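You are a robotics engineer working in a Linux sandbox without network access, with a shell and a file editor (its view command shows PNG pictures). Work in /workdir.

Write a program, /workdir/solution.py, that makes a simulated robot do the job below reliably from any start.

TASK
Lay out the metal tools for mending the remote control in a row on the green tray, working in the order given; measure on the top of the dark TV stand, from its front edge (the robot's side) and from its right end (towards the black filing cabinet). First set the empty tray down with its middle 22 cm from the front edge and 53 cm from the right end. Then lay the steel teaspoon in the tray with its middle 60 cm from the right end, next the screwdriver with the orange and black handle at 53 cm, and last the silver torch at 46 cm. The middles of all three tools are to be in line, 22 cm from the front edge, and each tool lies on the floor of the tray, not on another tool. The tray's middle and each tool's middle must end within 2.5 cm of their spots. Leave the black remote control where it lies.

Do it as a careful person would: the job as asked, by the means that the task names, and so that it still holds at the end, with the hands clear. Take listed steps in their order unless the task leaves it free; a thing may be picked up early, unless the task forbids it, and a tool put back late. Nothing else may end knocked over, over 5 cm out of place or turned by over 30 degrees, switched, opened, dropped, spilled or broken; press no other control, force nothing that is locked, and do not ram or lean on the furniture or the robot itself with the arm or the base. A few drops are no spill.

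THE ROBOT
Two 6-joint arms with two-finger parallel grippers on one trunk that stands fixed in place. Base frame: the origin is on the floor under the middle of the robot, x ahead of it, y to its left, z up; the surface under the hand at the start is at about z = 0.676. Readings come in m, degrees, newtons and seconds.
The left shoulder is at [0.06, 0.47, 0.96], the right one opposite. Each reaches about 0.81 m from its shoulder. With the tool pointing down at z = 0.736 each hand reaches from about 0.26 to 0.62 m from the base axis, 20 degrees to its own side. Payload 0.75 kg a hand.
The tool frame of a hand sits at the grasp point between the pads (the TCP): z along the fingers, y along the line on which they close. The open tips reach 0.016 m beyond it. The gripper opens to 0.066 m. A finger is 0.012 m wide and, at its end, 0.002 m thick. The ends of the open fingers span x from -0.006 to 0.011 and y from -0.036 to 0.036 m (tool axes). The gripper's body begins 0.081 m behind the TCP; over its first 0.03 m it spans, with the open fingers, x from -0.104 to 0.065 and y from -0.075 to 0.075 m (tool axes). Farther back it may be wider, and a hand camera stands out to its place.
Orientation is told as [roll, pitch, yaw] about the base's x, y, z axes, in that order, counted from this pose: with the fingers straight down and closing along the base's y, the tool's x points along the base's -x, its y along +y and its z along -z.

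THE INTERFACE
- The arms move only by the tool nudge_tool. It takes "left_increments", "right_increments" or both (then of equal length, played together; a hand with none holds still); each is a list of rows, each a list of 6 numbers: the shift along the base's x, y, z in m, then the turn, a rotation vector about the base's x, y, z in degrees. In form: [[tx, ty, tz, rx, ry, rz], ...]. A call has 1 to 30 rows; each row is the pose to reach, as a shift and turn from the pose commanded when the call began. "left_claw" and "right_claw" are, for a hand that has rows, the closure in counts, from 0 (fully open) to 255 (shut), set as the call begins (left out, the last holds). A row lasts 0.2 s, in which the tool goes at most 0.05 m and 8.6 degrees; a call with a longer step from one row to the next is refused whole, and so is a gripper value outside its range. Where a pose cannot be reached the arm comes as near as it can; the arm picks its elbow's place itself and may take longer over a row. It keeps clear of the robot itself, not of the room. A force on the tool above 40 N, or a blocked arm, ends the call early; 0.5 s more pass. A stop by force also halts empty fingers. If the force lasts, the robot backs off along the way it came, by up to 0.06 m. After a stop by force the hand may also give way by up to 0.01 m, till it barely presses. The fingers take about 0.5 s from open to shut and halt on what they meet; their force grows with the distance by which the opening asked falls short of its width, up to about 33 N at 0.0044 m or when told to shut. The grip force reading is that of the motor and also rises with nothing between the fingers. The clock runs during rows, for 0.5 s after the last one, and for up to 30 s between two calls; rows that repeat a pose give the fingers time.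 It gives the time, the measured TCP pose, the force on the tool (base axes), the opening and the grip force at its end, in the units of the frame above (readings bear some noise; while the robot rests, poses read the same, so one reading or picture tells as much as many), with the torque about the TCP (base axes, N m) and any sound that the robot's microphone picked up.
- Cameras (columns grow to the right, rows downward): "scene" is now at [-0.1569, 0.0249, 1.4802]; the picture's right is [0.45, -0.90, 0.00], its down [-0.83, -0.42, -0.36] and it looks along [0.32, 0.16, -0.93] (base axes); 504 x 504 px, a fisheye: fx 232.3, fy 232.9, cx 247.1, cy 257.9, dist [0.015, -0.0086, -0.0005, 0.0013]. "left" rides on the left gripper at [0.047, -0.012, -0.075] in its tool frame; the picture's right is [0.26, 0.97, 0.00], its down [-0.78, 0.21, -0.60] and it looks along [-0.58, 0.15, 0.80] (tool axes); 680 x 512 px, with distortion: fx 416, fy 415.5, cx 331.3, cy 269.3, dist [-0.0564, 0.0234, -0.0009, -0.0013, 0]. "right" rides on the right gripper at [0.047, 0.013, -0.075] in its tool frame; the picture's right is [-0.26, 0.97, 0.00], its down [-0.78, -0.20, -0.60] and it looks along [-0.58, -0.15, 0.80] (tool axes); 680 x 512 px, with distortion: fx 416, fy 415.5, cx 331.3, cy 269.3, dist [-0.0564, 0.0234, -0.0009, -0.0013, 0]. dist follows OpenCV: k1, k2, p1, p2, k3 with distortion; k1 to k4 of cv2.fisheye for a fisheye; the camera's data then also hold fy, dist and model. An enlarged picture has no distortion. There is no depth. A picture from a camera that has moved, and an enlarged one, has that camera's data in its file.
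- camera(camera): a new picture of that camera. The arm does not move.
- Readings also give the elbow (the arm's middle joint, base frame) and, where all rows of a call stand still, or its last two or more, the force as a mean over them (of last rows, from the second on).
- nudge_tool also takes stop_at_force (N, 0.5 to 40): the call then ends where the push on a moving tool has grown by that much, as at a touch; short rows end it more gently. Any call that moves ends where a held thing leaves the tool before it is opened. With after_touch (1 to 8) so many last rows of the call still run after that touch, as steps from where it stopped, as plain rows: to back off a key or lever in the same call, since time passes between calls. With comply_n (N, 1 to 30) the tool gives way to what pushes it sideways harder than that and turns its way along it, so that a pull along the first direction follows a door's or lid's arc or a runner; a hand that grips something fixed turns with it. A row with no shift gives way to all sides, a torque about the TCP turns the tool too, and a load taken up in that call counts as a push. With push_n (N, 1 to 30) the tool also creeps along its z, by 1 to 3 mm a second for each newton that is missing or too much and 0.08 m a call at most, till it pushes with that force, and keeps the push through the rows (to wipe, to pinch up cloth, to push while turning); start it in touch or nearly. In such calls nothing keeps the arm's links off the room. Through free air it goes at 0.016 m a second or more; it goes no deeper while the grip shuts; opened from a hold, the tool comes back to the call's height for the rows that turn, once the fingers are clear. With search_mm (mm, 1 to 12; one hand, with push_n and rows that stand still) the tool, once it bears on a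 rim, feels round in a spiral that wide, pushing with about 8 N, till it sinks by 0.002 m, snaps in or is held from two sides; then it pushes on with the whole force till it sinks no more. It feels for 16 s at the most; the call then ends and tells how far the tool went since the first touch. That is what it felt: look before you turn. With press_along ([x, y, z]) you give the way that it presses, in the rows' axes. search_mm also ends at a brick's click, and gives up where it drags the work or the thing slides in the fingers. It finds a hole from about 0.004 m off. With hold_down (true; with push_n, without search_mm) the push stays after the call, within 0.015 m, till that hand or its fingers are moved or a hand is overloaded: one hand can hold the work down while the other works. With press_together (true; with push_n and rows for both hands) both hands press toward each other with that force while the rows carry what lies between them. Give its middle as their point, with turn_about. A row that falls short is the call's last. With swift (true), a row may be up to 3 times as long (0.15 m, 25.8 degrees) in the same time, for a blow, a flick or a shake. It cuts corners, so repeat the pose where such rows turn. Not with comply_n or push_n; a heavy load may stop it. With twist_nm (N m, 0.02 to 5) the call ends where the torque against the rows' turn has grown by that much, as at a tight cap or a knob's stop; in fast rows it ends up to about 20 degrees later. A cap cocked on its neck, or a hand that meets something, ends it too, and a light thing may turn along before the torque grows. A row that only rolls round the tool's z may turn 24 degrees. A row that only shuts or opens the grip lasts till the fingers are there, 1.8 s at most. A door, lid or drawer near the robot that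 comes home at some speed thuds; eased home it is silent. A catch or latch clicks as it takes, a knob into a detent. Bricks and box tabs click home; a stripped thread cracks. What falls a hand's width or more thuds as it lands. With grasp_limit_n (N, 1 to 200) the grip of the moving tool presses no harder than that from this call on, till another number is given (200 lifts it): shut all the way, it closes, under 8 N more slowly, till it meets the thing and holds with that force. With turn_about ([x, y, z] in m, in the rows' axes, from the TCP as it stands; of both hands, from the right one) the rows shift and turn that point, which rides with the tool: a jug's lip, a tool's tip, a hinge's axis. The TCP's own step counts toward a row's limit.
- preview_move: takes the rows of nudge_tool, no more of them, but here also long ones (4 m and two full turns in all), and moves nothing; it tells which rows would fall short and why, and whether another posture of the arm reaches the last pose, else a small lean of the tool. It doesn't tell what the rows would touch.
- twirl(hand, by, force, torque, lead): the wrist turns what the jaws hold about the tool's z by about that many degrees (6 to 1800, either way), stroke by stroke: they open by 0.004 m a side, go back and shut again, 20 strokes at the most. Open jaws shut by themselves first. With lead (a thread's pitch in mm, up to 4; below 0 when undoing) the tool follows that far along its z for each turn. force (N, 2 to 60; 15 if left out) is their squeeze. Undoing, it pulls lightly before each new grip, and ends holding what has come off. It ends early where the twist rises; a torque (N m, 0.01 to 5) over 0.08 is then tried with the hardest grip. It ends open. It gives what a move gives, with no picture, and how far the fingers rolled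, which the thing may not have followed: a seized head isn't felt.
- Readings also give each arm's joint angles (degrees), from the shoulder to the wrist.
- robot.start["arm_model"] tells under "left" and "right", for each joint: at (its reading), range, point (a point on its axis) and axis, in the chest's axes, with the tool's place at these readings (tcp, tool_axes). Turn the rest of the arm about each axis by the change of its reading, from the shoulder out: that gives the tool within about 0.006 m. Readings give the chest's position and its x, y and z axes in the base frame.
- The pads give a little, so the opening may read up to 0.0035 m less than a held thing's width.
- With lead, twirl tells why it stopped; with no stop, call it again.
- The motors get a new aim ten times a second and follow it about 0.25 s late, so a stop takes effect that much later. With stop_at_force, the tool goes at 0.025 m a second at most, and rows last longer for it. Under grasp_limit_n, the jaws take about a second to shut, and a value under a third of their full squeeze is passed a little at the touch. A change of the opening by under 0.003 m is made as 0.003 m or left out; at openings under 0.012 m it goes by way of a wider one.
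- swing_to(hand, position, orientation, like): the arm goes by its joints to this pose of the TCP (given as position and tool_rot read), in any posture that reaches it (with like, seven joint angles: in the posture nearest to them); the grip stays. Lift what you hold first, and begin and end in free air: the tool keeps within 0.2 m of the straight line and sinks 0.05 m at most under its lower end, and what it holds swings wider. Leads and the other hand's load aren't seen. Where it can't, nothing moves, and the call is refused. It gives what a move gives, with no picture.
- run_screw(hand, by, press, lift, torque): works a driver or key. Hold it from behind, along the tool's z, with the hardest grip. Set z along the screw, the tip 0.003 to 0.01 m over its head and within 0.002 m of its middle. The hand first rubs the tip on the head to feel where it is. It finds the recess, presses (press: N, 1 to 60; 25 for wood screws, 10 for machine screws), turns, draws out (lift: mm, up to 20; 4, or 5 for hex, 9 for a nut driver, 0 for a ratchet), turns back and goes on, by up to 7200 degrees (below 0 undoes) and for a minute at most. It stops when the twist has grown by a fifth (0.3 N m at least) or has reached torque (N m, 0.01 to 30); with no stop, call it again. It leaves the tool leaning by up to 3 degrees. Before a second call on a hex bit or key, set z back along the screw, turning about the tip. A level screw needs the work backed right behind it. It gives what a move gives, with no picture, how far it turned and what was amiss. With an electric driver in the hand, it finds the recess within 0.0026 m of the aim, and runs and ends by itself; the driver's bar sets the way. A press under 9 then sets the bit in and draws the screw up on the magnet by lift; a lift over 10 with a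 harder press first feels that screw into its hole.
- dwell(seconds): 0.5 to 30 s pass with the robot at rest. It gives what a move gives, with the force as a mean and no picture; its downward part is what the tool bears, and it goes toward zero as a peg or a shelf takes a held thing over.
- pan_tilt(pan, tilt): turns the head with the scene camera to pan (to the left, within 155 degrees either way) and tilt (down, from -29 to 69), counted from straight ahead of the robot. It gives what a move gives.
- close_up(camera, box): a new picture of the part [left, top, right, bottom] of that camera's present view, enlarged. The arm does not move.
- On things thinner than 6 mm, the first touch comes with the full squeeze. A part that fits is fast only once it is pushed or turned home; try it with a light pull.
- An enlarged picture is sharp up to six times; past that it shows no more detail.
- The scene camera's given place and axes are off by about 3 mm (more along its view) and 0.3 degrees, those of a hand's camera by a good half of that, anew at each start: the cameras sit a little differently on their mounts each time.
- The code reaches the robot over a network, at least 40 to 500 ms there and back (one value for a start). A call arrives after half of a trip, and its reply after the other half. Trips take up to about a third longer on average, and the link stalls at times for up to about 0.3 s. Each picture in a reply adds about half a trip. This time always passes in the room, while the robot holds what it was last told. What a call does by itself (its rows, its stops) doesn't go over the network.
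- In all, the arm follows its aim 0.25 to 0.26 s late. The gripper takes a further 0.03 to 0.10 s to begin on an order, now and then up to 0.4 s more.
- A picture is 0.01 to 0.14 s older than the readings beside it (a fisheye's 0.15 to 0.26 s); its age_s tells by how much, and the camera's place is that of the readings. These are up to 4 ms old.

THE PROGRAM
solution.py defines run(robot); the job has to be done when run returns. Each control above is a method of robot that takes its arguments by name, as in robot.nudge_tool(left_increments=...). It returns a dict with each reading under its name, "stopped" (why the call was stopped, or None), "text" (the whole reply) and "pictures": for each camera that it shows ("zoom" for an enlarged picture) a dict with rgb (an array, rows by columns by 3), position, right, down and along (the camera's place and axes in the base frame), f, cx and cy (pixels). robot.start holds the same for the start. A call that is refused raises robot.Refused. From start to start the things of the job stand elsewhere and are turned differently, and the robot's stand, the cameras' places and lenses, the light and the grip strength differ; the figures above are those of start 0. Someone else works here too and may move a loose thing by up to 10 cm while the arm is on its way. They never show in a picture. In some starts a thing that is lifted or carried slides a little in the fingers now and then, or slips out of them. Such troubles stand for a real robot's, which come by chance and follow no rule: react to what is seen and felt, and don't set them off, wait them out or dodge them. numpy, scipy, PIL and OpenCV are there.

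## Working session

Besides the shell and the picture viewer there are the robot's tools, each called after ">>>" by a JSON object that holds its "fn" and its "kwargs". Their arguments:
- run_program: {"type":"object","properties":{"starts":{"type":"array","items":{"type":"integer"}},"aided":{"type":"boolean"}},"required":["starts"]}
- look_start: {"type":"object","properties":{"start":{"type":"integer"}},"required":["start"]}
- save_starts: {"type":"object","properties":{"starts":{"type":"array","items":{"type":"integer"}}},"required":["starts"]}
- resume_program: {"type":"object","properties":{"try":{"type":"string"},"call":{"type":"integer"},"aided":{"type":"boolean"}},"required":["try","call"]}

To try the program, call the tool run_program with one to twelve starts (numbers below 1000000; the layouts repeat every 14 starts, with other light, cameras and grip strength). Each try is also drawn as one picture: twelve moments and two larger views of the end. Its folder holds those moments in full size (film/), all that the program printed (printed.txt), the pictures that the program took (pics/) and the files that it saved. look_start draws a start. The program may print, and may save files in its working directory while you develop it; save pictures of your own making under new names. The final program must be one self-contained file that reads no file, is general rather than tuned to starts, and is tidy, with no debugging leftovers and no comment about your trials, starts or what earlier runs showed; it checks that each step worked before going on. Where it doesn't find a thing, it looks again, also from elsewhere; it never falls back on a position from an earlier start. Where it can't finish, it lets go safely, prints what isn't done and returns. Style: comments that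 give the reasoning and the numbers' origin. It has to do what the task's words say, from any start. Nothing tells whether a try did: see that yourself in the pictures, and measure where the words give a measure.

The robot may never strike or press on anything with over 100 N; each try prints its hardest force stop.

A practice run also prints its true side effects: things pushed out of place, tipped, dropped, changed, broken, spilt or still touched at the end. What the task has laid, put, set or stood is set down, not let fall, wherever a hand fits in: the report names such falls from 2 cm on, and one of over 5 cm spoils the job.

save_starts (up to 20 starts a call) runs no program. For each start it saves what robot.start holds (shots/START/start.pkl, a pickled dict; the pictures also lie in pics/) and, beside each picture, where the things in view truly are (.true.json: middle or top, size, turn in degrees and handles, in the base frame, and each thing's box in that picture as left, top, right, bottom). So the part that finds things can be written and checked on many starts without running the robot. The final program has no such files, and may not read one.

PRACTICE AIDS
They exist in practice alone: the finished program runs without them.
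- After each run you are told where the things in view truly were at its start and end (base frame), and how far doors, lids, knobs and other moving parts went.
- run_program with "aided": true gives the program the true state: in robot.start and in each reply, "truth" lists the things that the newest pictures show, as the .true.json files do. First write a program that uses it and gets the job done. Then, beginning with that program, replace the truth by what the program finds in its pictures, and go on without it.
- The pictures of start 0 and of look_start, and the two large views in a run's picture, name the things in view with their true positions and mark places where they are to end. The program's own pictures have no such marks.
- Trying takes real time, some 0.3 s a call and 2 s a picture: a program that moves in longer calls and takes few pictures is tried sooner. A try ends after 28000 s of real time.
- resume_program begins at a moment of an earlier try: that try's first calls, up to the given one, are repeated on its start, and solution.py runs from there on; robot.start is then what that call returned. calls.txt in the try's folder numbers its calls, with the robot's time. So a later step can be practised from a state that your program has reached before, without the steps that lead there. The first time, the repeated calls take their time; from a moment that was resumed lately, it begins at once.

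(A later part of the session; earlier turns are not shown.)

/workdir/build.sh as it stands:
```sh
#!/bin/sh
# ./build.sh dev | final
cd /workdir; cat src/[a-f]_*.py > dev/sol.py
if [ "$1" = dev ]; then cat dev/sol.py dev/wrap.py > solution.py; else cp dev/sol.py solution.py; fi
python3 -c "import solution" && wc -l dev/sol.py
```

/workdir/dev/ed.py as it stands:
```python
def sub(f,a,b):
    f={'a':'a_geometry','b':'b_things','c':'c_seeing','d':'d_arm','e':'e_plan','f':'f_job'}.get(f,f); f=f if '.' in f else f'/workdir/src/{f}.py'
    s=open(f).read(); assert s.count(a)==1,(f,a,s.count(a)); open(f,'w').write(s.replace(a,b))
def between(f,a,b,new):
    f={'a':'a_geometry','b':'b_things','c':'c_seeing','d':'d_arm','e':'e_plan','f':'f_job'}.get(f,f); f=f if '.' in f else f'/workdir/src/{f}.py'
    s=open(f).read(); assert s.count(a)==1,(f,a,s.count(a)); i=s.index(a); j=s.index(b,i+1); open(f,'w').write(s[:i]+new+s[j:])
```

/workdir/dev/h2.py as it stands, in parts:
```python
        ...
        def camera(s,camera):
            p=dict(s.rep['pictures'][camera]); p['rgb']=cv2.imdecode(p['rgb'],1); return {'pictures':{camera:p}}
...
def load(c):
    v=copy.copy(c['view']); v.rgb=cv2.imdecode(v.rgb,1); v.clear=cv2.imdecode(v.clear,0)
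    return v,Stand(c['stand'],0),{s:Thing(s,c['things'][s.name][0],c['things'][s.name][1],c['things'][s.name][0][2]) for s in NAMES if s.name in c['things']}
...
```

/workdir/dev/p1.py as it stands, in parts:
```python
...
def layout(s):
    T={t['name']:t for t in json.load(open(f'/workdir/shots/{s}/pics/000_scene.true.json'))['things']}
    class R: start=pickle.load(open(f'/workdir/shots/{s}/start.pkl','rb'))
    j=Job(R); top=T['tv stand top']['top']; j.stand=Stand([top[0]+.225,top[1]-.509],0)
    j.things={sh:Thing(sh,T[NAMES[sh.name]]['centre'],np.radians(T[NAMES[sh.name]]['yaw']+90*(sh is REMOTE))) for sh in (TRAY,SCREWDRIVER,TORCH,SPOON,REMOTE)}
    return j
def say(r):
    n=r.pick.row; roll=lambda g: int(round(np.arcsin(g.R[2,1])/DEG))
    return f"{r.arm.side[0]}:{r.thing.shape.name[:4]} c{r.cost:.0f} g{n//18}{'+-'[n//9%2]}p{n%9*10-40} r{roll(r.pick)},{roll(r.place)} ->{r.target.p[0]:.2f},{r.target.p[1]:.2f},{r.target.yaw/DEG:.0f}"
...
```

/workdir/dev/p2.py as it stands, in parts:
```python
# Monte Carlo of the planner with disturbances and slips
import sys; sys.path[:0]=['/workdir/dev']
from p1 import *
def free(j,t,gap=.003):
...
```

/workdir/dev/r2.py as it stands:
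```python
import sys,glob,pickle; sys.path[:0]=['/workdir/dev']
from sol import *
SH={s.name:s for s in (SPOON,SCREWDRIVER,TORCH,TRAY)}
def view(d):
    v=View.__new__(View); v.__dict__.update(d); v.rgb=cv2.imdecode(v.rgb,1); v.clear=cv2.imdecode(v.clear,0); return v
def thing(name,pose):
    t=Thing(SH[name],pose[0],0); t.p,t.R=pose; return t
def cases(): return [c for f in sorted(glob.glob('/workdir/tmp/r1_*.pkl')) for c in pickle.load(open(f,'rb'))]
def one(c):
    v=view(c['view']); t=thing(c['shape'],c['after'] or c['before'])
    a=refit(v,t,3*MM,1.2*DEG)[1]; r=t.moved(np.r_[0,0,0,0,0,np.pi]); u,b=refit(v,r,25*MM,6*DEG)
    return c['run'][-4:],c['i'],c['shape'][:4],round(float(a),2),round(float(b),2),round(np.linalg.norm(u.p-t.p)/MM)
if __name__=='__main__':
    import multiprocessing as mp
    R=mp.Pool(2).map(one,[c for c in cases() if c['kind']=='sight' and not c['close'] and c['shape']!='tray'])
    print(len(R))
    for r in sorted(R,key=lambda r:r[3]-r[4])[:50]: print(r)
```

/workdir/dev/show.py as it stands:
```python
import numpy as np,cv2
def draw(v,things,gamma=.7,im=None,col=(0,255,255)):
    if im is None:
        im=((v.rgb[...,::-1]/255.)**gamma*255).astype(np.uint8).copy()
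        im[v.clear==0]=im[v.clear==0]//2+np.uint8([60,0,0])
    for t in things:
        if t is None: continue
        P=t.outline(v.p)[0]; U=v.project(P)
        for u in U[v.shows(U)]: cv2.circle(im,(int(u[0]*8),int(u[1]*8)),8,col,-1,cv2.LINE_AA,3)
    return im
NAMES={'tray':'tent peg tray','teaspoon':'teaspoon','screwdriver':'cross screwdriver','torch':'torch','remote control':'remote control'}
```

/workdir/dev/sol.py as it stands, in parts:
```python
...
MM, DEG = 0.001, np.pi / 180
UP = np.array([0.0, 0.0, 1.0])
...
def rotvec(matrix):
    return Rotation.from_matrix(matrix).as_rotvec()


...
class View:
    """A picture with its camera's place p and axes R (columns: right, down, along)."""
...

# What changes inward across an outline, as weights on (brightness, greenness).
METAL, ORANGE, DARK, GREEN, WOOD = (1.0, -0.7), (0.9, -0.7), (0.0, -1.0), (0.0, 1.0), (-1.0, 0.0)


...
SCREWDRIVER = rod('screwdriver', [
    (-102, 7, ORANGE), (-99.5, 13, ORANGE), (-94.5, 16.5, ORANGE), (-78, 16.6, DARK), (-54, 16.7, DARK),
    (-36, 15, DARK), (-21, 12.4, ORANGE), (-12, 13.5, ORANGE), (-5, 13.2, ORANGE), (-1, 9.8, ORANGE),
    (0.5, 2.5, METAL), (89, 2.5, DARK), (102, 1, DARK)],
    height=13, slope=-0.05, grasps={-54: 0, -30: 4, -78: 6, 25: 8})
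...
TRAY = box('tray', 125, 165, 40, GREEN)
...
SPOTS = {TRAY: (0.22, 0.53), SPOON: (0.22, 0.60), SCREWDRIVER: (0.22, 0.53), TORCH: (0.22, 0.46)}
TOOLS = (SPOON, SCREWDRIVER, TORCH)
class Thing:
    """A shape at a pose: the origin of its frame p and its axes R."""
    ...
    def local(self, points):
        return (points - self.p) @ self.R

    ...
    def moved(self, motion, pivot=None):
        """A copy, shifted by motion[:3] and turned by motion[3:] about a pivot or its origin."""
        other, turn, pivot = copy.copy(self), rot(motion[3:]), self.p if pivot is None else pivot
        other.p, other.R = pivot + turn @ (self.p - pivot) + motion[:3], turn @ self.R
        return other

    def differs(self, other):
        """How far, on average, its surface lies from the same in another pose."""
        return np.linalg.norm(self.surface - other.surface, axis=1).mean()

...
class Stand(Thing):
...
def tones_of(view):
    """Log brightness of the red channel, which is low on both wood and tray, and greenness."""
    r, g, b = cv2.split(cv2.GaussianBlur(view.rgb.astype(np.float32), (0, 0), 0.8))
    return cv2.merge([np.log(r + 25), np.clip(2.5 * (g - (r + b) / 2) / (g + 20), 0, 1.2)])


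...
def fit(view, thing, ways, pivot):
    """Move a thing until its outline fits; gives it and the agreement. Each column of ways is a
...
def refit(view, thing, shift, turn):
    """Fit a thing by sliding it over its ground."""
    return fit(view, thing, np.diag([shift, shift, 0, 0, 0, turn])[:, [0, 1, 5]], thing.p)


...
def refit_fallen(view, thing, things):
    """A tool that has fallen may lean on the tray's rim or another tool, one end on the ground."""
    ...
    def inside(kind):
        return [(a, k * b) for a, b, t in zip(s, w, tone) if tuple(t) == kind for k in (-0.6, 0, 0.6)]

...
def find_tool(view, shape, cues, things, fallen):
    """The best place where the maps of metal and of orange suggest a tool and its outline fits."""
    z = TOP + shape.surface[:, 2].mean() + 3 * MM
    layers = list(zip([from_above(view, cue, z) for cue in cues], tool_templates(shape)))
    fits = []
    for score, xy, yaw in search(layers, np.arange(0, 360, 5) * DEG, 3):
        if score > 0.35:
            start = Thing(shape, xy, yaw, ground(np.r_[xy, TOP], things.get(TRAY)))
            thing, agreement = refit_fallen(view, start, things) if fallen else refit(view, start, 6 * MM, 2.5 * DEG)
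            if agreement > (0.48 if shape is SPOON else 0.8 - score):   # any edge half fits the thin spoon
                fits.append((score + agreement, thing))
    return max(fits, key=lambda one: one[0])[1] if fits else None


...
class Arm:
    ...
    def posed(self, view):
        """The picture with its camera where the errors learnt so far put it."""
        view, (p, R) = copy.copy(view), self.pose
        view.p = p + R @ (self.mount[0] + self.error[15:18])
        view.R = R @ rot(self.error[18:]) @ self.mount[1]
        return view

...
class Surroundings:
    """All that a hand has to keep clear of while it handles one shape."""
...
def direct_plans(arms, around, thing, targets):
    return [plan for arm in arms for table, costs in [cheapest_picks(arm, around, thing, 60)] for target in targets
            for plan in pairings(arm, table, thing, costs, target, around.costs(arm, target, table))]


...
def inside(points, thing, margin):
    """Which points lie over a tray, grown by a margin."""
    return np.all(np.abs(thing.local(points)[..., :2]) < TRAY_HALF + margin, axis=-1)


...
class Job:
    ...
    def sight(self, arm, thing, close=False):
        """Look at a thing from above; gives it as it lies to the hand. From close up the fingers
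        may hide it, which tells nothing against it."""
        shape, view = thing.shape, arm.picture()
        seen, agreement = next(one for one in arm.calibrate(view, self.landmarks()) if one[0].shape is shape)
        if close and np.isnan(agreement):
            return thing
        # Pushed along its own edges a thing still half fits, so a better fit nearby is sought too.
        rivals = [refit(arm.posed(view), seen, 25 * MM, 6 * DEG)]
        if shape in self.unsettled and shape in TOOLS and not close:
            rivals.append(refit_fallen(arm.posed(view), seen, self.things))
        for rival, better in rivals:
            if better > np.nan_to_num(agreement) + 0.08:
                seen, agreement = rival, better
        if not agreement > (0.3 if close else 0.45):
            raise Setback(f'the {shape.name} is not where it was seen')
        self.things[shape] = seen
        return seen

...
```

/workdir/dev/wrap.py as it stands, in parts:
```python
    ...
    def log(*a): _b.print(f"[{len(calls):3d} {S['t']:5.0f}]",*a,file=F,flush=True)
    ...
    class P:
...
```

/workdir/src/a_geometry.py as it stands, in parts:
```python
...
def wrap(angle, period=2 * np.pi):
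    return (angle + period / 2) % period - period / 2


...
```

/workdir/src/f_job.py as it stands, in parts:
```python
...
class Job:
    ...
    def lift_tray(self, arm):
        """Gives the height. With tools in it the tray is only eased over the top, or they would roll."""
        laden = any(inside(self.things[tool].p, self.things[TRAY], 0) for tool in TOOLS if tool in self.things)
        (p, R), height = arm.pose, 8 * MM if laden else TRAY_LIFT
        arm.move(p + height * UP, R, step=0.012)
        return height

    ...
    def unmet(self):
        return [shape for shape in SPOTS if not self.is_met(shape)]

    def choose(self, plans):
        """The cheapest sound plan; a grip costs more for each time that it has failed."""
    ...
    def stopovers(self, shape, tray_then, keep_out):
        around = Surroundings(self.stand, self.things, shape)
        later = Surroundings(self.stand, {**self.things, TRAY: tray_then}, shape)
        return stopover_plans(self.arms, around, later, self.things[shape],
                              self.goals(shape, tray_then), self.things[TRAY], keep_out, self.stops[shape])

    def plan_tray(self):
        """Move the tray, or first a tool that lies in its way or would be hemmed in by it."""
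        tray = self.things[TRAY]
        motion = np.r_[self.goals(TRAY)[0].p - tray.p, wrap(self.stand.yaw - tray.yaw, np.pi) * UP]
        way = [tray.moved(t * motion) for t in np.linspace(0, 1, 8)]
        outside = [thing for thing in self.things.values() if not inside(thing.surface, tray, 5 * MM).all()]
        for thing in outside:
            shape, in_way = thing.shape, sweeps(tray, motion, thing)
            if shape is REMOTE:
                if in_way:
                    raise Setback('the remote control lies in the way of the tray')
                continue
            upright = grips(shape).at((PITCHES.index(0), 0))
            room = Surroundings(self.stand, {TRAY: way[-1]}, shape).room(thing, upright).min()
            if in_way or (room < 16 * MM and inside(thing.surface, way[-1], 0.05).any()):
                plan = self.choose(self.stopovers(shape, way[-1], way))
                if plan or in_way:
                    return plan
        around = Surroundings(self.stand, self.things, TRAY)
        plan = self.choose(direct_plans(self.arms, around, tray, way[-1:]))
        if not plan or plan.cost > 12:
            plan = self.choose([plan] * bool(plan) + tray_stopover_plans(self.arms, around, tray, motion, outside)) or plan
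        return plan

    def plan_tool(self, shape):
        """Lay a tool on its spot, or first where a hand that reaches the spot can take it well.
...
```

```bash
cd /workdir; export OMP_NUM_THREADS=1; cat > dev/r3.py <<'E'
from r2 import *
import sol
def setup(wo,wm,wd):
    def tones_of(view):
        r, g, b = cv2.split(cv2.GaussianBlur(view.rgb.astype(np.float32), (0, 0), 0.8))
        return cv2.merge([np.log(r + 25), np.clip(2.5 * (g - (r + b) / 2) / (g + 20), 0, 1.2), np.clip(3*(r-np.maximum(g,b))/(r+40)-.3,0,1.2)])
    sol.tones_of=tones_of; sol.DARK=wd
    S=SCREWDRIVER
    if not hasattr(S,'old'): S.old=S.surface_tones
    S.surface_tones=np.array([{ORANGE:wo,METAL:wm,DARK:wd}[tuple(t)] for t in S.old])
VAR=[((.9,-.7,0),(1,-.7,0),(0,-1,0)),((.4,-.4,.8),(1,-.7,0),(0,-1,0)),((.2,-.3,1),(1,-.7,0),(0,-1,0)),((0,0,1),(1,-.7,0),(0,-1,0))]
def one(c):
    v=view(c['view']); t=thing(c['shape'],c['before']); p,R=c['pose']; o=[]
    for var in VAR:
        setup(*var)
        s,a=fit(v,t,np.kron(np.eye(2),R)*[6*MM,1.5*MM,3*MM,1*DEG,6*DEG,1.5*DEG],p)
        o.append(f"{a:.2f} {np.round(t.local(s.p)/MM).astype(int)} {rotvec(t.R.T@s.R)[1]/DEG:4.1f}".ljust(22))
    return c['run'][-4:],c['i'],' '.join(o)
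if __name__=='__main__':
    import multiprocessing as mp
    for r in sorted(mp.Pool(2).map(one,[c for c in cases() if c['kind']=='held' and c['shape']=='screwdriver']),key=lambda r:r[2])[:26]: print(*r)
E
cd dev; python3 r3.py
```

```text
1413 210 0.29 [ 0 -1 -1]  0.7   0.45 [ 0  0 -3]  1.3   0.45 [ 0  0 -3]  1.3   0.43 [ 0  0 -3]  1.7  
1413 151 0.30 [ 0 -1  1] -2.3   0.52 [-1  0 -4]  1.2   0.57 [-1  1 -4]  1.2   0.54 [-1  1 -4]  1.2  
1413 154 0.34 [ 0 -2  1] -1.9   0.54 [-1  0 -4]  1.4   0.52 [-2  1 -4]  1.4   0.54 [-2  0 -4]  1.2  
1406 29 0.39 [-1  1 -2]  0.9   0.54 [ 0 -1 -2]  0.7   0.54 [ 0 -2 -2]  0.6   0.52 [ 0 -2 -2]  0.6  
1406 192 0.40 [-2  0 -1]  3.2   0.59 [ 0 -1 -2]  1.1   0.62 [ 0 -1 -2]  1.1   0.61 [ 0 -1 -2]  1.1  
1402 29 0.41 [0 0 0]  0.8      0.60 [0 0 0]  1.0      0.59 [ 0 -1  0]  1.2   0.61 [ 0 -1  0]  1.2  
1400 98 0.44 [ 2  1 -1]  0.4   0.39 [ 2 -2 -1]  0.3   0.37 [ 2 -2  0] -0.5   0.38 [ 2 -2  0] -0.7  
1408 338 0.46 [ 0  0 -2]  0.6   0.44 [-1  0 -2]  0.7   0.43 [-1  0 -2]  0.7   0.41 [-1  0 -2]  0.8  
1413 214 0.49 [ 0  0 -2]  0.3   0.57 [ 0  0 -3]  1.1   0.59 [ 0  0 -3]  0.8   0.57 [ 0  0 -3]  0.8  
1404 158 0.50 [ 1  0 -1]  0.1   0.52 [ 0  0 -2]  0.4   0.52 [ 0  0 -2]  0.5   0.50 [ 0  0 -2]  0.5  
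1413 184 0.50 [ 1  0 -1]  0.2   0.51 [ 1  0 -2]  0.5   0.47 [ 1  0 -2]  0.4   0.46 [ 0  0 -2]  0.1  
1401 147 0.54 [1 0 0] -0.4      0.54 [ 1  0 -1]  0.1   0.55 [ 1  0 -1]  0.2   0.52 [ 1  0 -1]  0.1  
1404 29 0.58 [ 1  0 -1] -0.1   0.56 [ 1  0 -1] -0.1   0.58 [ 1  0 -1] -0.2   0.57 [ 1  0 -1] -0.1  
1409 128 0.58 [ 1  1 -2]  1.2   0.65 [ 1  1 -2]  1.2   0.64 [ 1  1 -3]  1.2   0.64 [ 1  1 -3]  1.2  
1403 127 0.64 [ 0  1 -2]  0.8   0.62 [ 0  1 -2]  0.9   0.60 [ 0  1 -2]  0.9   0.58 [ 0  1 -2]  0.9  
1410 242 0.67 [ 2  2 -1]  0.8   0.67 [ 3  2 -2]  0.6   0.65 [ 3  2 -2]  0.8   0.62 [ 3  2 -3]  1.0  
1411 186 0.69 [ 0  0 -2] -0.2   0.67 [ 0  0 -2] -0.2   0.67 [ 0  0 -2] -0.2   0.66 [ 0  0 -2] -0.0  
1413 327 0.69 [ 0  1 -2]  0.8   0.68 [ 0  1 -2]  0.7   0.66 [ 0  1 -2]  0.9   0.65 [ 0  1 -2]  0.8  
1404 32 0.70 [ 1  0 -1]  0.0   0.69 [ 0  0 -1]  0.1   0.68 [ 0  0 -1]  0.0   0.69 [ 0  0 -1]  0.2  
1411 29 0.71 [ 1 -1  0] -1.0   0.72 [ 1 -1  0] -0.9   0.72 [ 0 -1  0] -0.8   0.70 [ 1 -1  0] -0.9  
1411 32 0.73 [ 1 -1  0] -0.8   0.76 [ 1 -1  0] -0.5   0.78 [ 1 -1  0] -0.6   0.70 [ 1 -1  0] -0.5  
1407 149 0.74 [ 0 -3  0] -1.1   0.75 [ 0 -3 -1] -0.6   0.72 [ 0 -3 -1] -0.4   0.69 [ 0 -3 -1] -0.3  
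1412 135 0.74 [-1 -2 -1]  0.8   0.72 [-1 -2 -1]  1.0   0.72 [-1 -2 -1]  1.0   0.69 [-1 -2 -2]  0.9  
1410 31 0.75 [ 1  0 -1] -0.4   0.76 [ 1  0 -1] -0.3   0.74 [ 1  0 -2] -0.2   0.71 [ 1  0 -2] -0.1  
1410 206 0.76 [-1 -1 -2]  0.6   0.72 [-1 -1 -2]  1.0   0.69 [-1 -1 -2]  1.0   0.65 [-1 -1 -2]  1.2  
1402 34 0.79 [ 0 -1  1]  1.4   0.79 [-1 -1  0]  1.4   0.77 [-1 -1  0]  1.3   0.77 [ 0 -1  0]  1.1  
```

```bash
cd /workdir; export OMP_NUM_THREADS=1; cp dev/sol.py dev/sol_old.py; python3 - <<'E'
import sys; sys.path.insert(0,'dev')
from ed import *
sub('b','''# What changes inward across an outline, as weights on (brightness, greenness).
METAL, ORANGE, DARK, GREEN, WOOD = (1.0, -0.7), (0.9, -0.7), (0.0, -1.0), (0.0, 1.0), (-1.0, 0.0)
''','''# What changes inward across an outline, as weights on (brightness, greenness, redness).
METAL, ORANGE, DARK, GREEN, WOOD = (1, -0.7, 0), (0.4, -0.4, 0.8), (0, -1, 0), (0, 1, 0), (-1, 0, 0)
''')
sub('c','''    """Log brightness of the red channel, which is low on both wood and tray, and greenness."""''',
'''    """Log brightness of the red channel, which is low on both wood and tray; greenness; and redness
    beyond that of the wood, which tells the orange handle from the bright wall."""''')
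sub('c','''    return cv2.merge([np.log(r + 25), np.clip(2.5 * (g - (r + b) / 2) / (g + 20), 0, 1.2)])''',
'''    return cv2.merge([np.log(r + 25), np.clip(2.5 * (g - (r + b) / 2) / (g + 20), 0, 1.2),
                      np.clip(3 * (r - np.maximum(g, b)) / (r + 40) - 0.3, 0, 1.2)])''')
sub('c','        if score > 0.35:\n            start = Thing(','        if score > 0.28:   # a spoon that mirrors the tray scores little more, wood grain less\n            start = Thing(')
sub('f','''        if shape in self.unsettled and shape in TOOLS and not close:
            rivals.append(refit_fallen(arm.posed(view), seen, self.things))
''','''        if shape in TOOLS and not close:   # from afar a tool may have been seen end for end
            rivals.append(refit(arm.posed(view), seen.moved(np.r_[0, 0, 0, np.pi * UP]), 10 * MM, 3 * DEG))
            if shape in self.unsettled:
                rivals.append(refit_fallen(arm.posed(view), seen, self.things))
''')
E
./build.sh dev; cat > dev/r4.py <<'E'
from r2 import *
import sol_old as O, sol as N
def conv(m,c,key):
    v=m.View.__new__(m.View); v.__dict__.update(view(c['view']).__dict__); t=m.Thing(m.SCREWDRIVER,c[key][0],0); t.p,t.R=c[key]; return v,t
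def sight(c):
    o=[]
    for m in (O,N):
        v,t=conv(m,c,'after' if c['after'] else 'before'); s,a=m.refit(v,t.moved(np.r_[.004,-.003,0,0,0,.02]),6*MM,2.5*DEG); o+=[a,*(t.local(s.p)[:2]/MM)]
    return o
def held(c):
    v,t=conv(N,c,'before'); p,R=c['pose']; o=[]
    for ang in (0,-35,35,-20,20):
        s,a=fit(v,t.moved(np.r_[0,0,0,R[:,1]*ang*DEG],p),np.kron(np.eye(2),R)*[6*MM,1.5*MM,3*MM,1*DEG,6*DEG,1.5*DEG],p); o+=[a if ang==0 or s.differs(t)>.012 else -1]
    return o
if __name__=='__main__':
    import multiprocessing as mp
    np.set_printoptions(precision=2,suppress=True,linewidth=150)
    C=[c for c in cases() if c['shape']=='screwdriver']; P=mp.Pool(2)
    R=np.array(P.map(sight,[c for c in C if c['kind']=='sight'])); print(len(R),'mean',R.mean(0),'std',R.std(0)); print(R[np.argsort(R[:,3])[:8]])
    H=np.array(P.map(held,[c for c in C if c['kind']=='held'])); print('true',np.sort(H[:,0])[:8],'wrong',np.sort(H[:,1:].ravel())[::-1][:24],(H[:,1:]>=0).sum())
E
cd dev; python3 r4.py
```

```text
1412 dev/sol.py
129 mean [ 0.86  0.19 -0.04  0.85  0.12 -0.03] std [0.1  0.45 0.39 0.09 0.53 0.41]
[[ 0.03  4.39 -4.35  0.03  4.11 -4.6 ]
 [ 0.54  1.01 -0.41  0.57 -1.22 -0.45]
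 [ 0.66  0.19 -0.02  0.63  0.14 -0.07]
 [ 0.59  0.11 -0.19  0.64  0.8  -0.18]
 [ 0.71  0.08 -0.09  0.67  0.52 -0.  ]
 [ 0.73  0.13 -0.03  0.71 -0.02  0.05]
 [ 0.69 -0.05  0.01  0.71 -0.24  0.01]
 [ 0.8   0.09 -0.32  0.72  0.12 -0.12]]
true [0.39 0.44 0.45 0.51 0.52 0.52 0.54 0.54] wrong [0.66 0.6  0.54 0.54 0.53 0.53 0.52 0.5  0.5  0.5  0.49 0.49 0.46 0.46 0.46 0.45 0.45 0.44 0.44 0.44 0.43 0.43 0.42 0.42] 130
```

```bash
cd /workdir; export OMP_NUM_THREADS=1; python3 - <<'E'
import sys; sys.path.insert(0,'dev')
from ed import *
sub('f','''        """Move the tray, or first a tool that lies in its way or would be hemmed in by it."""''',
'''        """Move the tray, or first a tool that lies in its way, would be hemmed in by it or lies in it."""''')
sub('f','''        around = Surroundings(self.stand, self.things, TRAY)
        plan = self.choose(direct_plans(self.arms, around, tray, way[-1:]))
''','''        for shape in TOOLS[::-1]:   # a tray that has been pushed off its spot is emptied as far as can be
            if shape in self.things and self.things[shape] not in outside:
                plan = self.choose(self.stopovers(shape, way[-1], way))
                if plan:
                    return plan
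        around = Surroundings(self.stand, self.things, TRAY)
        plan = self.choose(direct_plans(self.arms, around, tray, way[-1:]))
''')
sub('f','''"""Gives the height. With tools in it the tray is only eased over the top, or they would roll."""''',
'''"""Gives the height. With a tool left in it the tray is only eased over the top, or the tool would roll."""''')
E
./build.sh dev; cat dev/p1.py | head -30; cat > dev/p7.py <<'E'
# the laden tray is pushed off its spot
import sys; sys.path[:0]=['/workdir/dev']
from p2 import *
def one(seed):
    rng=np.random.default_rng(seed); j=layout(seed%14); out=[]; when=1+seed//14%3; pushed=False
    for k in range(36):
        u=j.unmet()
        if not pushed and len(u)<=3-when:
            tray=j.things[TRAY]; load=[s for s in TOOLS if inside(j.things[s].p,tray,0)]; keep=j.things
            for _ in range(200):
                a=rng.uniform(0,7); d=rng.uniform(.02,.11); m=np.r_[d*np.cos(a),d*np.sin(a),0,0,0,rng.normal()*5*DEG]
                j.things={s:t for s,t in keep.items() if s not in load}
                if free(j,tray.moved(m)): break
            j.things={s:t.moved(m,tray.p) if s in load+[TRAY] else t for s,t in keep.items()}; pushed=True; out=[f'PUSH {when} {m[0]:.3f},{m[1]:.3f}']; u=j.unmet()
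        if not u: return seed,True,out
        j.met=set(itertools.takewhile(lambda s: s not in u,SPOTS))
        try: r=j.plan_tray() if u[0] is TRAY else j.plan_tool(u[0])
        except Setback as e: out.append(str(e)); break
        if r is None: out.append('NO PLAN '+u[0].name); break
        sh=r.thing.shape; before=dict(j.things)
        if sh is TRAY:
            for s in TOOLS:
                if inside(j.things[s].p,r.thing,0): out.append('LADEN'); j.things[s]=j.things[s].moved(np.r_[r.target.p-r.thing.p,0,0,wrap(r.target.yaw-r.thing.yaw)],r.thing.p)
        out.append(say(r)); j.stops[sh]+=1; j.things[sh]=r.target; j.unsettled.discard(sh)
        order=list(SPOTS); j.unsettled.update(t for t in order[order.index(u[0])+1:] if inside(before[t].p,before[TRAY],0))
    return seed,False,out
if __name__=='__main__':
    import multiprocessing as mp
    for s,ok,out in mp.Pool(2).imap(one,range(int(sys.argv[1]),int(sys.argv[2]))): print(s,s%14,ok,len(out),' | '.join(out),flush=True)
E
timeout 570 python3 dev/p7.py 0 42 > tmp/p7.txt 2>&1; cut -d' ' -f1-7 tmp/p7.txt | tr '\n' ';'; grep -E "False|LADEN" tmp/p7.txt | cut -c1-900
```

```text
1417 dev/sol.py
# plan the whole job offline from the true layouts
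import sys,pickle,time,json; sys.path[:0]=['/workdir/dev']
from sol import *
from show import NAMES
def layout(s):
    T={t['name']:t for t in json.load(open(f'/workdir/shots/{s}/pics/000_scene.true.json'))['things']}
    class R: start=pickle.load(open(f'/workdir/shots/{s}/start.pkl','rb'))
    j=Job(R); top=T['tv stand top']['top']; j.stand=Stand([top[0]+.225,top[1]-.509],0)
    j.things={sh:Thing(sh,T[NAMES[sh.name]]['centre'],np.radians(T[NAMES[sh.name]]['yaw']+90*(sh is REMOTE))) for sh in (TRAY,SCREWDRIVER,TORCH,SPOON,REMOTE)}
    return j
def say(r):
    n=r.pick.row; roll=lambda g: int(round(np.arcsin(g.R[2,1])/DEG))
    return f"{r.arm.side[0]}:{r.thing.shape.name[:4]} c{r.cost:.0f} g{n//18}{'+-'[n//9%2]}p{n%9*10-40} r{roll(r.pick)},{roll(r.place)} ->{r.target.p[0]:.2f},{r.target.p[1]:.2f},{r.target.yaw/DEG:.0f}"
def simulate(j,verbose=True):
    out=[]
    for k in range(14):
        u=j.unmet()
        if not u: return True,out
        t0=time.time()
        try: r=j.plan_tray() if u[0] is TRAY else j.plan_tool(u[0])
        except Setback as e: out.append(str(e)); return False,out
        if r is None: out.append('NO PLAN '+u[0].name); return False,out
        out.append(say(r)+(f" {time.time()-t0:.0f}s" if time.time()-t0>3 else ''))
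        j.things[r.thing.shape]=r.target
    return False,out
def one(s): return simulate(layout(s))
if __name__=='__main__':
    import multiprocessing as mp
    for s,(ok,out) in enumerate(mp.Pool(2).imap(one,range(14))): print(s,ok,' | '.join(out))
0 0 True 8 PUSH 1 0.093,0.011;1 1 True 6 PUSH 1 0.045,0.017;2 2 True 6 PUSH 1 -0.012,0.045;3 3 True 6 PUSH 1 0.034,0.023;4 4 True 6 PUSH 1 0.063,0.021;5 5 True 6 PUSH 1 -0.010,0.023;6 6 True 6 PUSH 1 -0.041,-0.030;7 7 True 6 PUSH 1 -0.000,0.047;8 8 True 6 PUSH 1 -0.053,0.004;9 9 True 6 PUSH 1 0.045,-0.009;10 10 True 8 PUSH 1 0.036,0.015;11 11 True 6 PUSH 1 0.040,0.051;12 12 True 6 PUSH 1 -0.019,0.103;13 13 True 6 PUSH 1 -0.007,0.026;14 0 True 8 PUSH 2 0.047,-0.024;15 1 True 7 PUSH 2 0.013,-0.093;16 2 True 7 PUSH 2 -0.040,-0.043;17 3 True 7 PUSH 2 0.032,-0.012;18 4 True 7 PUSH 2 -0.080,0.029;19 5 True 7 PUSH 2 0.044,0.020;20 6 True 7 PUSH 2 -0.023,0.057;21 7 True 7 PUSH 2 0.051,-0.054;22 8 True 7 PUSH 2 -0.032,0.021;23 9 True 7 PUSH 2 0.011,-0.077;24 10 True 8 PUSH 2 -0.038,0.042;25 11 True 7 PUSH 2 0.009,0.018;26 12 True 7 PUSH 2 -0.039,-0.012;27 13 True 7 PUSH 2 0.008,-0.048;28 0 True 8 PUSH 3 0.095,-0.031;29 1 True 8 PUSH 3 0.062,0.023;30 2 True 8 PUSH 3 -0.005,0.058;31 3 True 8 PUSH 3 0.026,0.001;32 4 True 8 PUSH 3 0.031,0.064;33 5 True 8 PUSH 3 -0.071,0.003;34 6 True 9 PUSH 3 -0.010,-0.063;35 7 True 8 PUSH 3 -0.044,0.043;36 8 True 8 PUSH 3 0.017,0.053;37 9 True 8 PUSH 3 0.017,-0.078;38 10 True 9 PUSH 3 -0.041,-0.011;39 11 True 8 PUSH 3 -0.064,-0.025;40 12 True 8 PUSH 3 0.032,-0.076;41 13 True 8 PUSH 3 0.082,0.034;28 0 True 8 PUSH 3 0.095,-0.031 | l:scre c12 g0+p-30 r-10,0 ->0.48,0.45,90 | l:teas c15 g0+p-40 r0,0 ->0.34,0.33,90 | LADEN | l:tray c3 g0-p-20 r0,0 ->0.52,0.10,0 | l:teas c1 g0+p-20 r0,0 ->0.52,0.17,0 | l:scre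 c1 g0+p-20 r0,0 ->0.52,0.10,0 | l:torc c10 g0+p-30 r-10,-10 ->0.52,0.03,0
```

```bash
cd /workdir; sed -n 188,193p runs/021_start1413/calls.txt | cut -c1-150; cat > dev/resume.py <<'E'

_run2=run
def run(robot):
    st=dict(robot.start); print('start keys',[k for k in st if not k.startswith(('left','right'))], list(st.get('pictures') or {}))
    if 'arm_model' not in st: st['arm_model']=_pk.load(open('/workdir/shots/13/start.pkl','rb'))['arm_model']
    st['pictures']={c:robot.camera(camera=c)['pictures'][c] for c in ('left','right','scene')}
    class R:
        Refused=robot.Refused; start=st
        def __getattr__(s,n): return getattr(robot,n)
    _run2(R())
E
./build.sh dev; cat dev/resume.py >> solution.py
```

```text
188 309.7 s nudge_tool
189 313.6 s nudge_tool
190 314.5 s swing_to
191 314.7 s close_up
192 314.9 s close_up
193 315.2 s close_up
1417 dev/sol.py
```

>>> {"fn": "resume_program", "kwargs": {"try": "021_start1413", "call": 190, "aided": false}}

```text
start 1413: the program ran to its end; ended at 988 s after 426 calls; force stops 0; side effects: none; picture: runs/022_start1413/film.png
truly, at the start (base frame, m): tent peg tray middle [0.489, 0.204, 0.696], turned 0.0 degrees; tv stand top top [0.523, -0.021, 0.676], turned -90.0 degrees; teaspoon middle [0.347, -0.132, 0.683], turned -90.0 degrees; cross screwdriver middle [0.637, -0.216, 0.691], turned 0.0 degrees; torch middle [0.591, -0.304, 0.698], turned 0.0 degrees; remote control middle [0.482, -0.44, 0.685], turned -90.0 degrees
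truly, at the end (base frame, m): tent peg tray middle [0.521, 0.003, 0.696], turned 0.0 degrees; tv stand top top [0.523, -0.021, 0.676], turned -90.0 degrees; teaspoon middle [0.52, 0.076, 0.687], turned 177.0 degrees; cross screwdriver middle [0.526, -0.005, 0.692], turned -1.0 degrees; torch middle [0.521, -0.057, 0.702], turned 1.0 degrees; remote control middle [0.482, -0.44, 0.685], turned -90.0 degrees; exercise ball middle [0.52, 0.687, 0.894], turned -90.0 degrees
start keys ['stopped', 'text', 't', 'chest position', 'chest axes', 'head pan, tilt', 'pictures', 'arm_model'] []
left hand: screwdriver to x 0.603, y 0.331
the screwdriver has moved
left hand: screwdriver to x 0.603, y 0.331
the screwdriver lies otherwise than it seemed
left hand: screwdriver to x 0.603, y 0.331
the screwdriver does not seem to sit well in the fingers
left hand: screwdriver to x 0.623, y 0.331
left hand: teaspoon to x 0.423, y 0.331
left hand: tray to x 0.523, y 0.011
the left arm stopped: stopped in row 4 (left hand): the held thing left the tool; the commanded pose is now the measured one
left hand: tray to x 0.523, y 0.011
left hand: teaspoon to x 0.403, y 0.331
the teaspoon has slipped out
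left hand: teaspoon to x 0.522, y 0.081
the left arm stopped: stopped in row 4 (left hand): the held thing left the tool; the commanded pose is now the measured one
left hand: teaspoon to x 0.522, y 0.081
left hand: screwdriver to x 0.522, y 0.011
the left arm stopped: stopped in row 8 (left hand): the held thing left the tool; the commanded pose is now the measured one
left hand: screwdriver to x 0.522, y 0.011
the left arm stopped: stopped in row 5 (left hand): the held thing left the tool; the commanded pose is now the measured one
left hand: screwdriver to x 0.583, y 0.241
left hand: screwdriver to x 0.522, y 0.011
right hand: torch to x 0.523, y -0.059
Done: tray 2 mm off, teaspoon 4 mm off, screwdriver 7 mm off, torch 8 mm off.
```

```bash
cd /workdir; ls runs | tail -3; grep -E "SURVEY|PLAN|>>|held|STOP|blocked|grip 0.0" runs/022_start1413/dev.txt | cut -c1-175 | grep -v "hand: " | sed -n 1,100p
```

```text
021_start1412
021_start1413
022_start1413
[ 10   322] SURVEY 1 4.0s goal [523  11] tray [482 114] 6 | scre [581  13] -35 | torc [ 594 -298] 1 | teas [473 181] 5 | remo [ 480 -430] 0
[ 10   322] PLAN l:scre c26 g4+p-20 r0,0 ->0.603,0.331,-0 0.6s unsettled []
[ 28   355] >> the screwdriver has moved
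[ 31   355] SURVEY 8 4.1s goal [523  11] tray [482 114] 6 | scre [581  13] -35 | torc [ 594 -298] 1 | teas [473 181] 5 | remo [ 480 -430] 0
[ 31   355] PLAN l:scre c28 g1+p-20 r-10,0 ->0.603,0.331,-0 0.6s unsettled []
[ 36   371] >> the screwdriver lies otherwise than it seemed
[ 36   371] PLAN l:scre c32 g4+p-20 r0,0 ->0.603,0.331,-0 0.6s unsettled []
[ 48   388]   grip 0.0 -> 32.0 21.1
[ 48   388]   blocked [ 0 27] of 30 0.0s
[ 51   391]   held 14 agree 0.32 slide [2.1 0.2 6.3] [-0.1 -4.3  0.4] seen [594.  -7. 748.] -39.3
[ 67   416] >> the screwdriver does not seem to sit well in the fingers
[ 70   416] SURVEY 15 5.3s goal [523  11] tray [483 112] 6 | scre [580   1] -40 | torc [ 594 -298] 1 | teas [474 180] 5 | remo [ 480 -430] 0
[ 70   416] PLAN l:scre c14 g0+p-20 r0,0 ->0.623,0.331,-0 0.6s unsettled ['scre']
[ 82   441]   grip 0.0 -> 32.4 21.1
[ 82   441]   blocked [ 3 28] of 31 0.0s
[ 85   445]   held 20 agree 0.45 slide [ 0.1  0.  -3.1] [ 0.1  1.1 -0.3] seen [583.  26. 755.] -37.8
[ 88   449]   held 21 agree 0.65 slide [ 0.3  0.4 -2.5] [ 0.   0.1 -0.1] seen [621. 331. 736.] 0.1
[103   468] SURVEY 22 8.2s goal [523  11] tray [483 112] 6 | scre [629 329] -0 | torc [ 594 -298] 1 | teas [474 179] 5 | remo [ 480 -430] 0
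[103   468] PLAN l:teas c8 g0+p0 r0,0 ->0.423,0.331,-0 2.2s unsettled ['scre', 'teas']
[117   500]   grip 0.0 -> 4.9 20.5
[117   500]   blocked [ 8 14] of 18 0.0s
[120   503]   held 27 agree 0.97 slide [-0.8 -0.  -0.3] [ 0.   0.  -0.1] seen [452. 239. 742.] 2.5
[125   507]   held 28 agree 0.93 slide [-1.2  0.2 -0.6] [ 0.  -0.7 -0.2] seen [421. 331. 693.] -0.4
[138   522] SURVEY 29 7.0s goal [523  11] tray [483 112] 6 | scre [629 330] -0 | torc [ 594 -298] 1 | teas [427 340] 5 | remo [ 480 -430] 0
[138   522] PLAN l:tray c2 g0-p-20 r0,0 ->0.523,0.011,-0 0.1s unsettled ['scre', 'teas']
[150   549]   grip 0.0 -> 2.7 20.5
[152   553] STOP stopped in row 4 (left hand): the held thing left the tool; the comman [[0.3904, 0.0218, 0.7477], [0.2595, -0.4403, 1.0471]]
[158   564] >> the left arm stopped: stopped in row 4 (left hand): the held thing left the tool; the commanded pose is now the measured one
[161   564] SURVEY 34 6.9s goal [523  11] tray [488  96] 7 | scre [629 330] -0 | torc [ 594 -298] 0 | teas [427 340] 5 | remo [ 480 -430] 0
[161   564] PLAN l:tray c2 g0-p-10 r0,0 ->0.523,0.011,-0 0.1s unsettled ['tray', 'scre', 'teas']
[174   590]   grip 0.0 -> 2.7 20.5
[191   613] SURVEY 39 6.5s goal [523  11] tray [522  11] 0 | scre [629 330] -0 | torc [ 594 -298] 1 | teas [428 340] 5 | remo [ 480 -430] 0
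[191   613] PLAN l:teas c7 g0+p0 r0,0 ->0.403,0.331,-0 5.1s unsettled ['scre', 'teas']
[203   642]   grip 0.0 -> 1.6 20.8
[203   642]   blocked None of 4 0.0s
[210   654] >> the teaspoon has slipped out
[213   654] SURVEY 44 6.8s goal [523  11] tray [521  11] 0 | scre [629 330] -0 | torc [ 594 -298] 1 | teas [417 320] -28 | remo [ 480 -430] 0
[213   654] PLAN l:teas c4 g0+p20 r0,0 ->0.522,0.081,-180 0.2s unsettled ['scre', 'teas']
[227   681]   grip 0.0 -> 5.0 21.1
[227   681]   blocked [ 8 21] of 27 0.0s
[229   685] STOP stopped in row 4 (left hand): the held thing left the tool; the comman [[0.4322, 0.2731, 0.7327], [0.2595, -0.4403, 1.0471]]
[235   695] >> the left arm stopped: stopped in row 4 (left hand): the held thing left the tool; the commanded pose is now the measured one
[238   695] SURVEY 49 6.8s goal [523  11] tray [522  11] -180 | scre [629 330] -0 | torc [ 594 -297] 1 | teas [415 315] -32 | remo [ 480 -430] 0
[238   695] PLAN l:teas c5 g0+p30 r0,0 ->0.522,0.081,-180 0.2s unsettled ['scre', 'teas']
[251   721]   grip 0.0 -> 5.0 21.5
[251   721]   blocked [ 7 20] of 26 0.0s
[254   724]   held 54 agree 0.91 slide [-0.8  0.2 -0.2] [ 0.  -1.2  0.1] seen [441. 263. 741.] -68.3
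[259   731]   held 55 agree 0.89 slide [-1.1  0.3 -0.3] [ 0.  -1.8  0.1] seen [520.  82. 694.] -179.9
[275   755] SURVEY 56 5.7s goal [523  11] tray [522  11] -0 | scre [629 329] -0 | torc [ 594 -298] 1 | teas [518  84] 176 | remo [ 480 -430] 0
[275   755] PLAN l:scre c5 g0+p-20 r0,-10 ->0.522,0.011,-0 0.1s unsettled ['scre']
[287   779]   grip 0.0 -> 32.2 21.1
[287   779]   blocked [12 31] of 35 0.0s
[289   783] STOP stopped in row 8 (left hand): the held thing left the tool; the comman [[0.5464, 0.234, 0.7621], [0.2595, -0.4403, 1.0471]]
[294   791] >> the left arm stopped: stopped in row 8 (left hand): the held thing left the tool; the commanded pose is now the measured one
[297   791] SURVEY 61 5.9s goal [523  11] tray [522  11] 0 | scre [609 269] 4 | torc [ 594 -298] 1 | teas [518  85] 176 | remo [ 480 -430] 0
[297   791] PLAN l:scre c7 g0-p20 r0,10 ->0.522,0.011,0 0.1s unsettled ['scre']
[311   821]   grip 0.0 -> 32.6 21.4
[311   821]   blocked [ 5 24] of 28 0.0s
[313   824] STOP stopped in row 5 (left hand): the held thing left the tool; the comman [[0.5377, 0.2207, 0.7636], [0.2595, -0.4403, 1.0471]]
[319   838] >> the left arm stopped: stopped in row 5 (left hand): the held thing left the tool; the commanded pose is now the measured one
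[322   838] SURVEY 66 6.0s goal [523  11] tray [522  11] -180 | scre [602 228] 11 | torc [ 594 -298] 1 | teas [518  85] 176 | remo [ 480 -430] 0
[322   838] PLAN l:scre c13 g0+p-10 r-10,0 ->0.583,0.241,-0 1.3s unsettled ['scre']
[334   864]   grip 0.0 -> 29.0 20.3
[334   864]   blocked None of 5 0.0s
[336   865]   held 71 agree 0.81 slide [-0.5 -0.1  0.7] [ 0.  -2.2  0. ] seen [602. 228. 701.] 10.3
[339   867]   held 72 agree 0.83 slide [-0.6  0.3  0.8] [-0.  -2.5  0.2] seen [584. 243. 697.] 0.2
[352   883] SURVEY 73 4.8s goal [523  11] tray [522  11] -180 | scre [584 242] -1 | torc [ 594 -298] 1 | teas [518  85] 176 | remo [ 480 -430] 0
[352   883] PLAN l:scre c5 g0+p-20 r0,-10 ->0.522,0.011,0 0.1s unsettled []
[364   906]   grip 0.0 -> 29.2 20.7
[364   906]   blocked [ 3 22] of 26 0.0s
[368   910]   held 78 agree 0.7 slide [-3.9 -1.3 -5.7] [ 0.4  5.  -2.1] seen [578. 225. 733.] -3.0
[373   915]   held 79 agree 0.74 slide [-5.2 -3.2 -9.5] [ 0.5  8.8 -4.1] seen [519.   7. 694.] -4.2
[386   932] SURVEY 80 4.9s goal [523  11] tray [523   9] 0 | scre [527   5] 3 | torc [ 594 -298] 1 | teas [519  83] 176 | remo [ 480 -430] 0
[386   932] PLAN r:torc c4 g0+p-20 r0,10 ->0.523,-0.059,0 0.2s unsettled []
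[402   962]   grip 0.0 -> 29.3 21.0
[402   962]   blocked [12 20] of 27 0.0s
[405   966]   held 87 agree 0.66 slide [-0.3  0.3 -2.3] [ 0.1 -0.4 -0.1] seen [ 565. -195.  736.] -0.1
[410   970]   held 88 agree 0.8 slide [-2.2  1.  -1.7] [ 0.3 -0.3 -0.9] seen [520. -57. 700.] -0.8
[423   987] SURVEY 89 4.8s goal [523  11] tray [523  10] -180 | scre [527   5] 3 | torc [526 -51] 1 | teas [519  83] 176 | remo [ 480 -430] 0
[423   987] >> Done: tray 2 mm off, teaspoon 4 mm off, screwdriver 7 mm off, torch 8 mm off.
```

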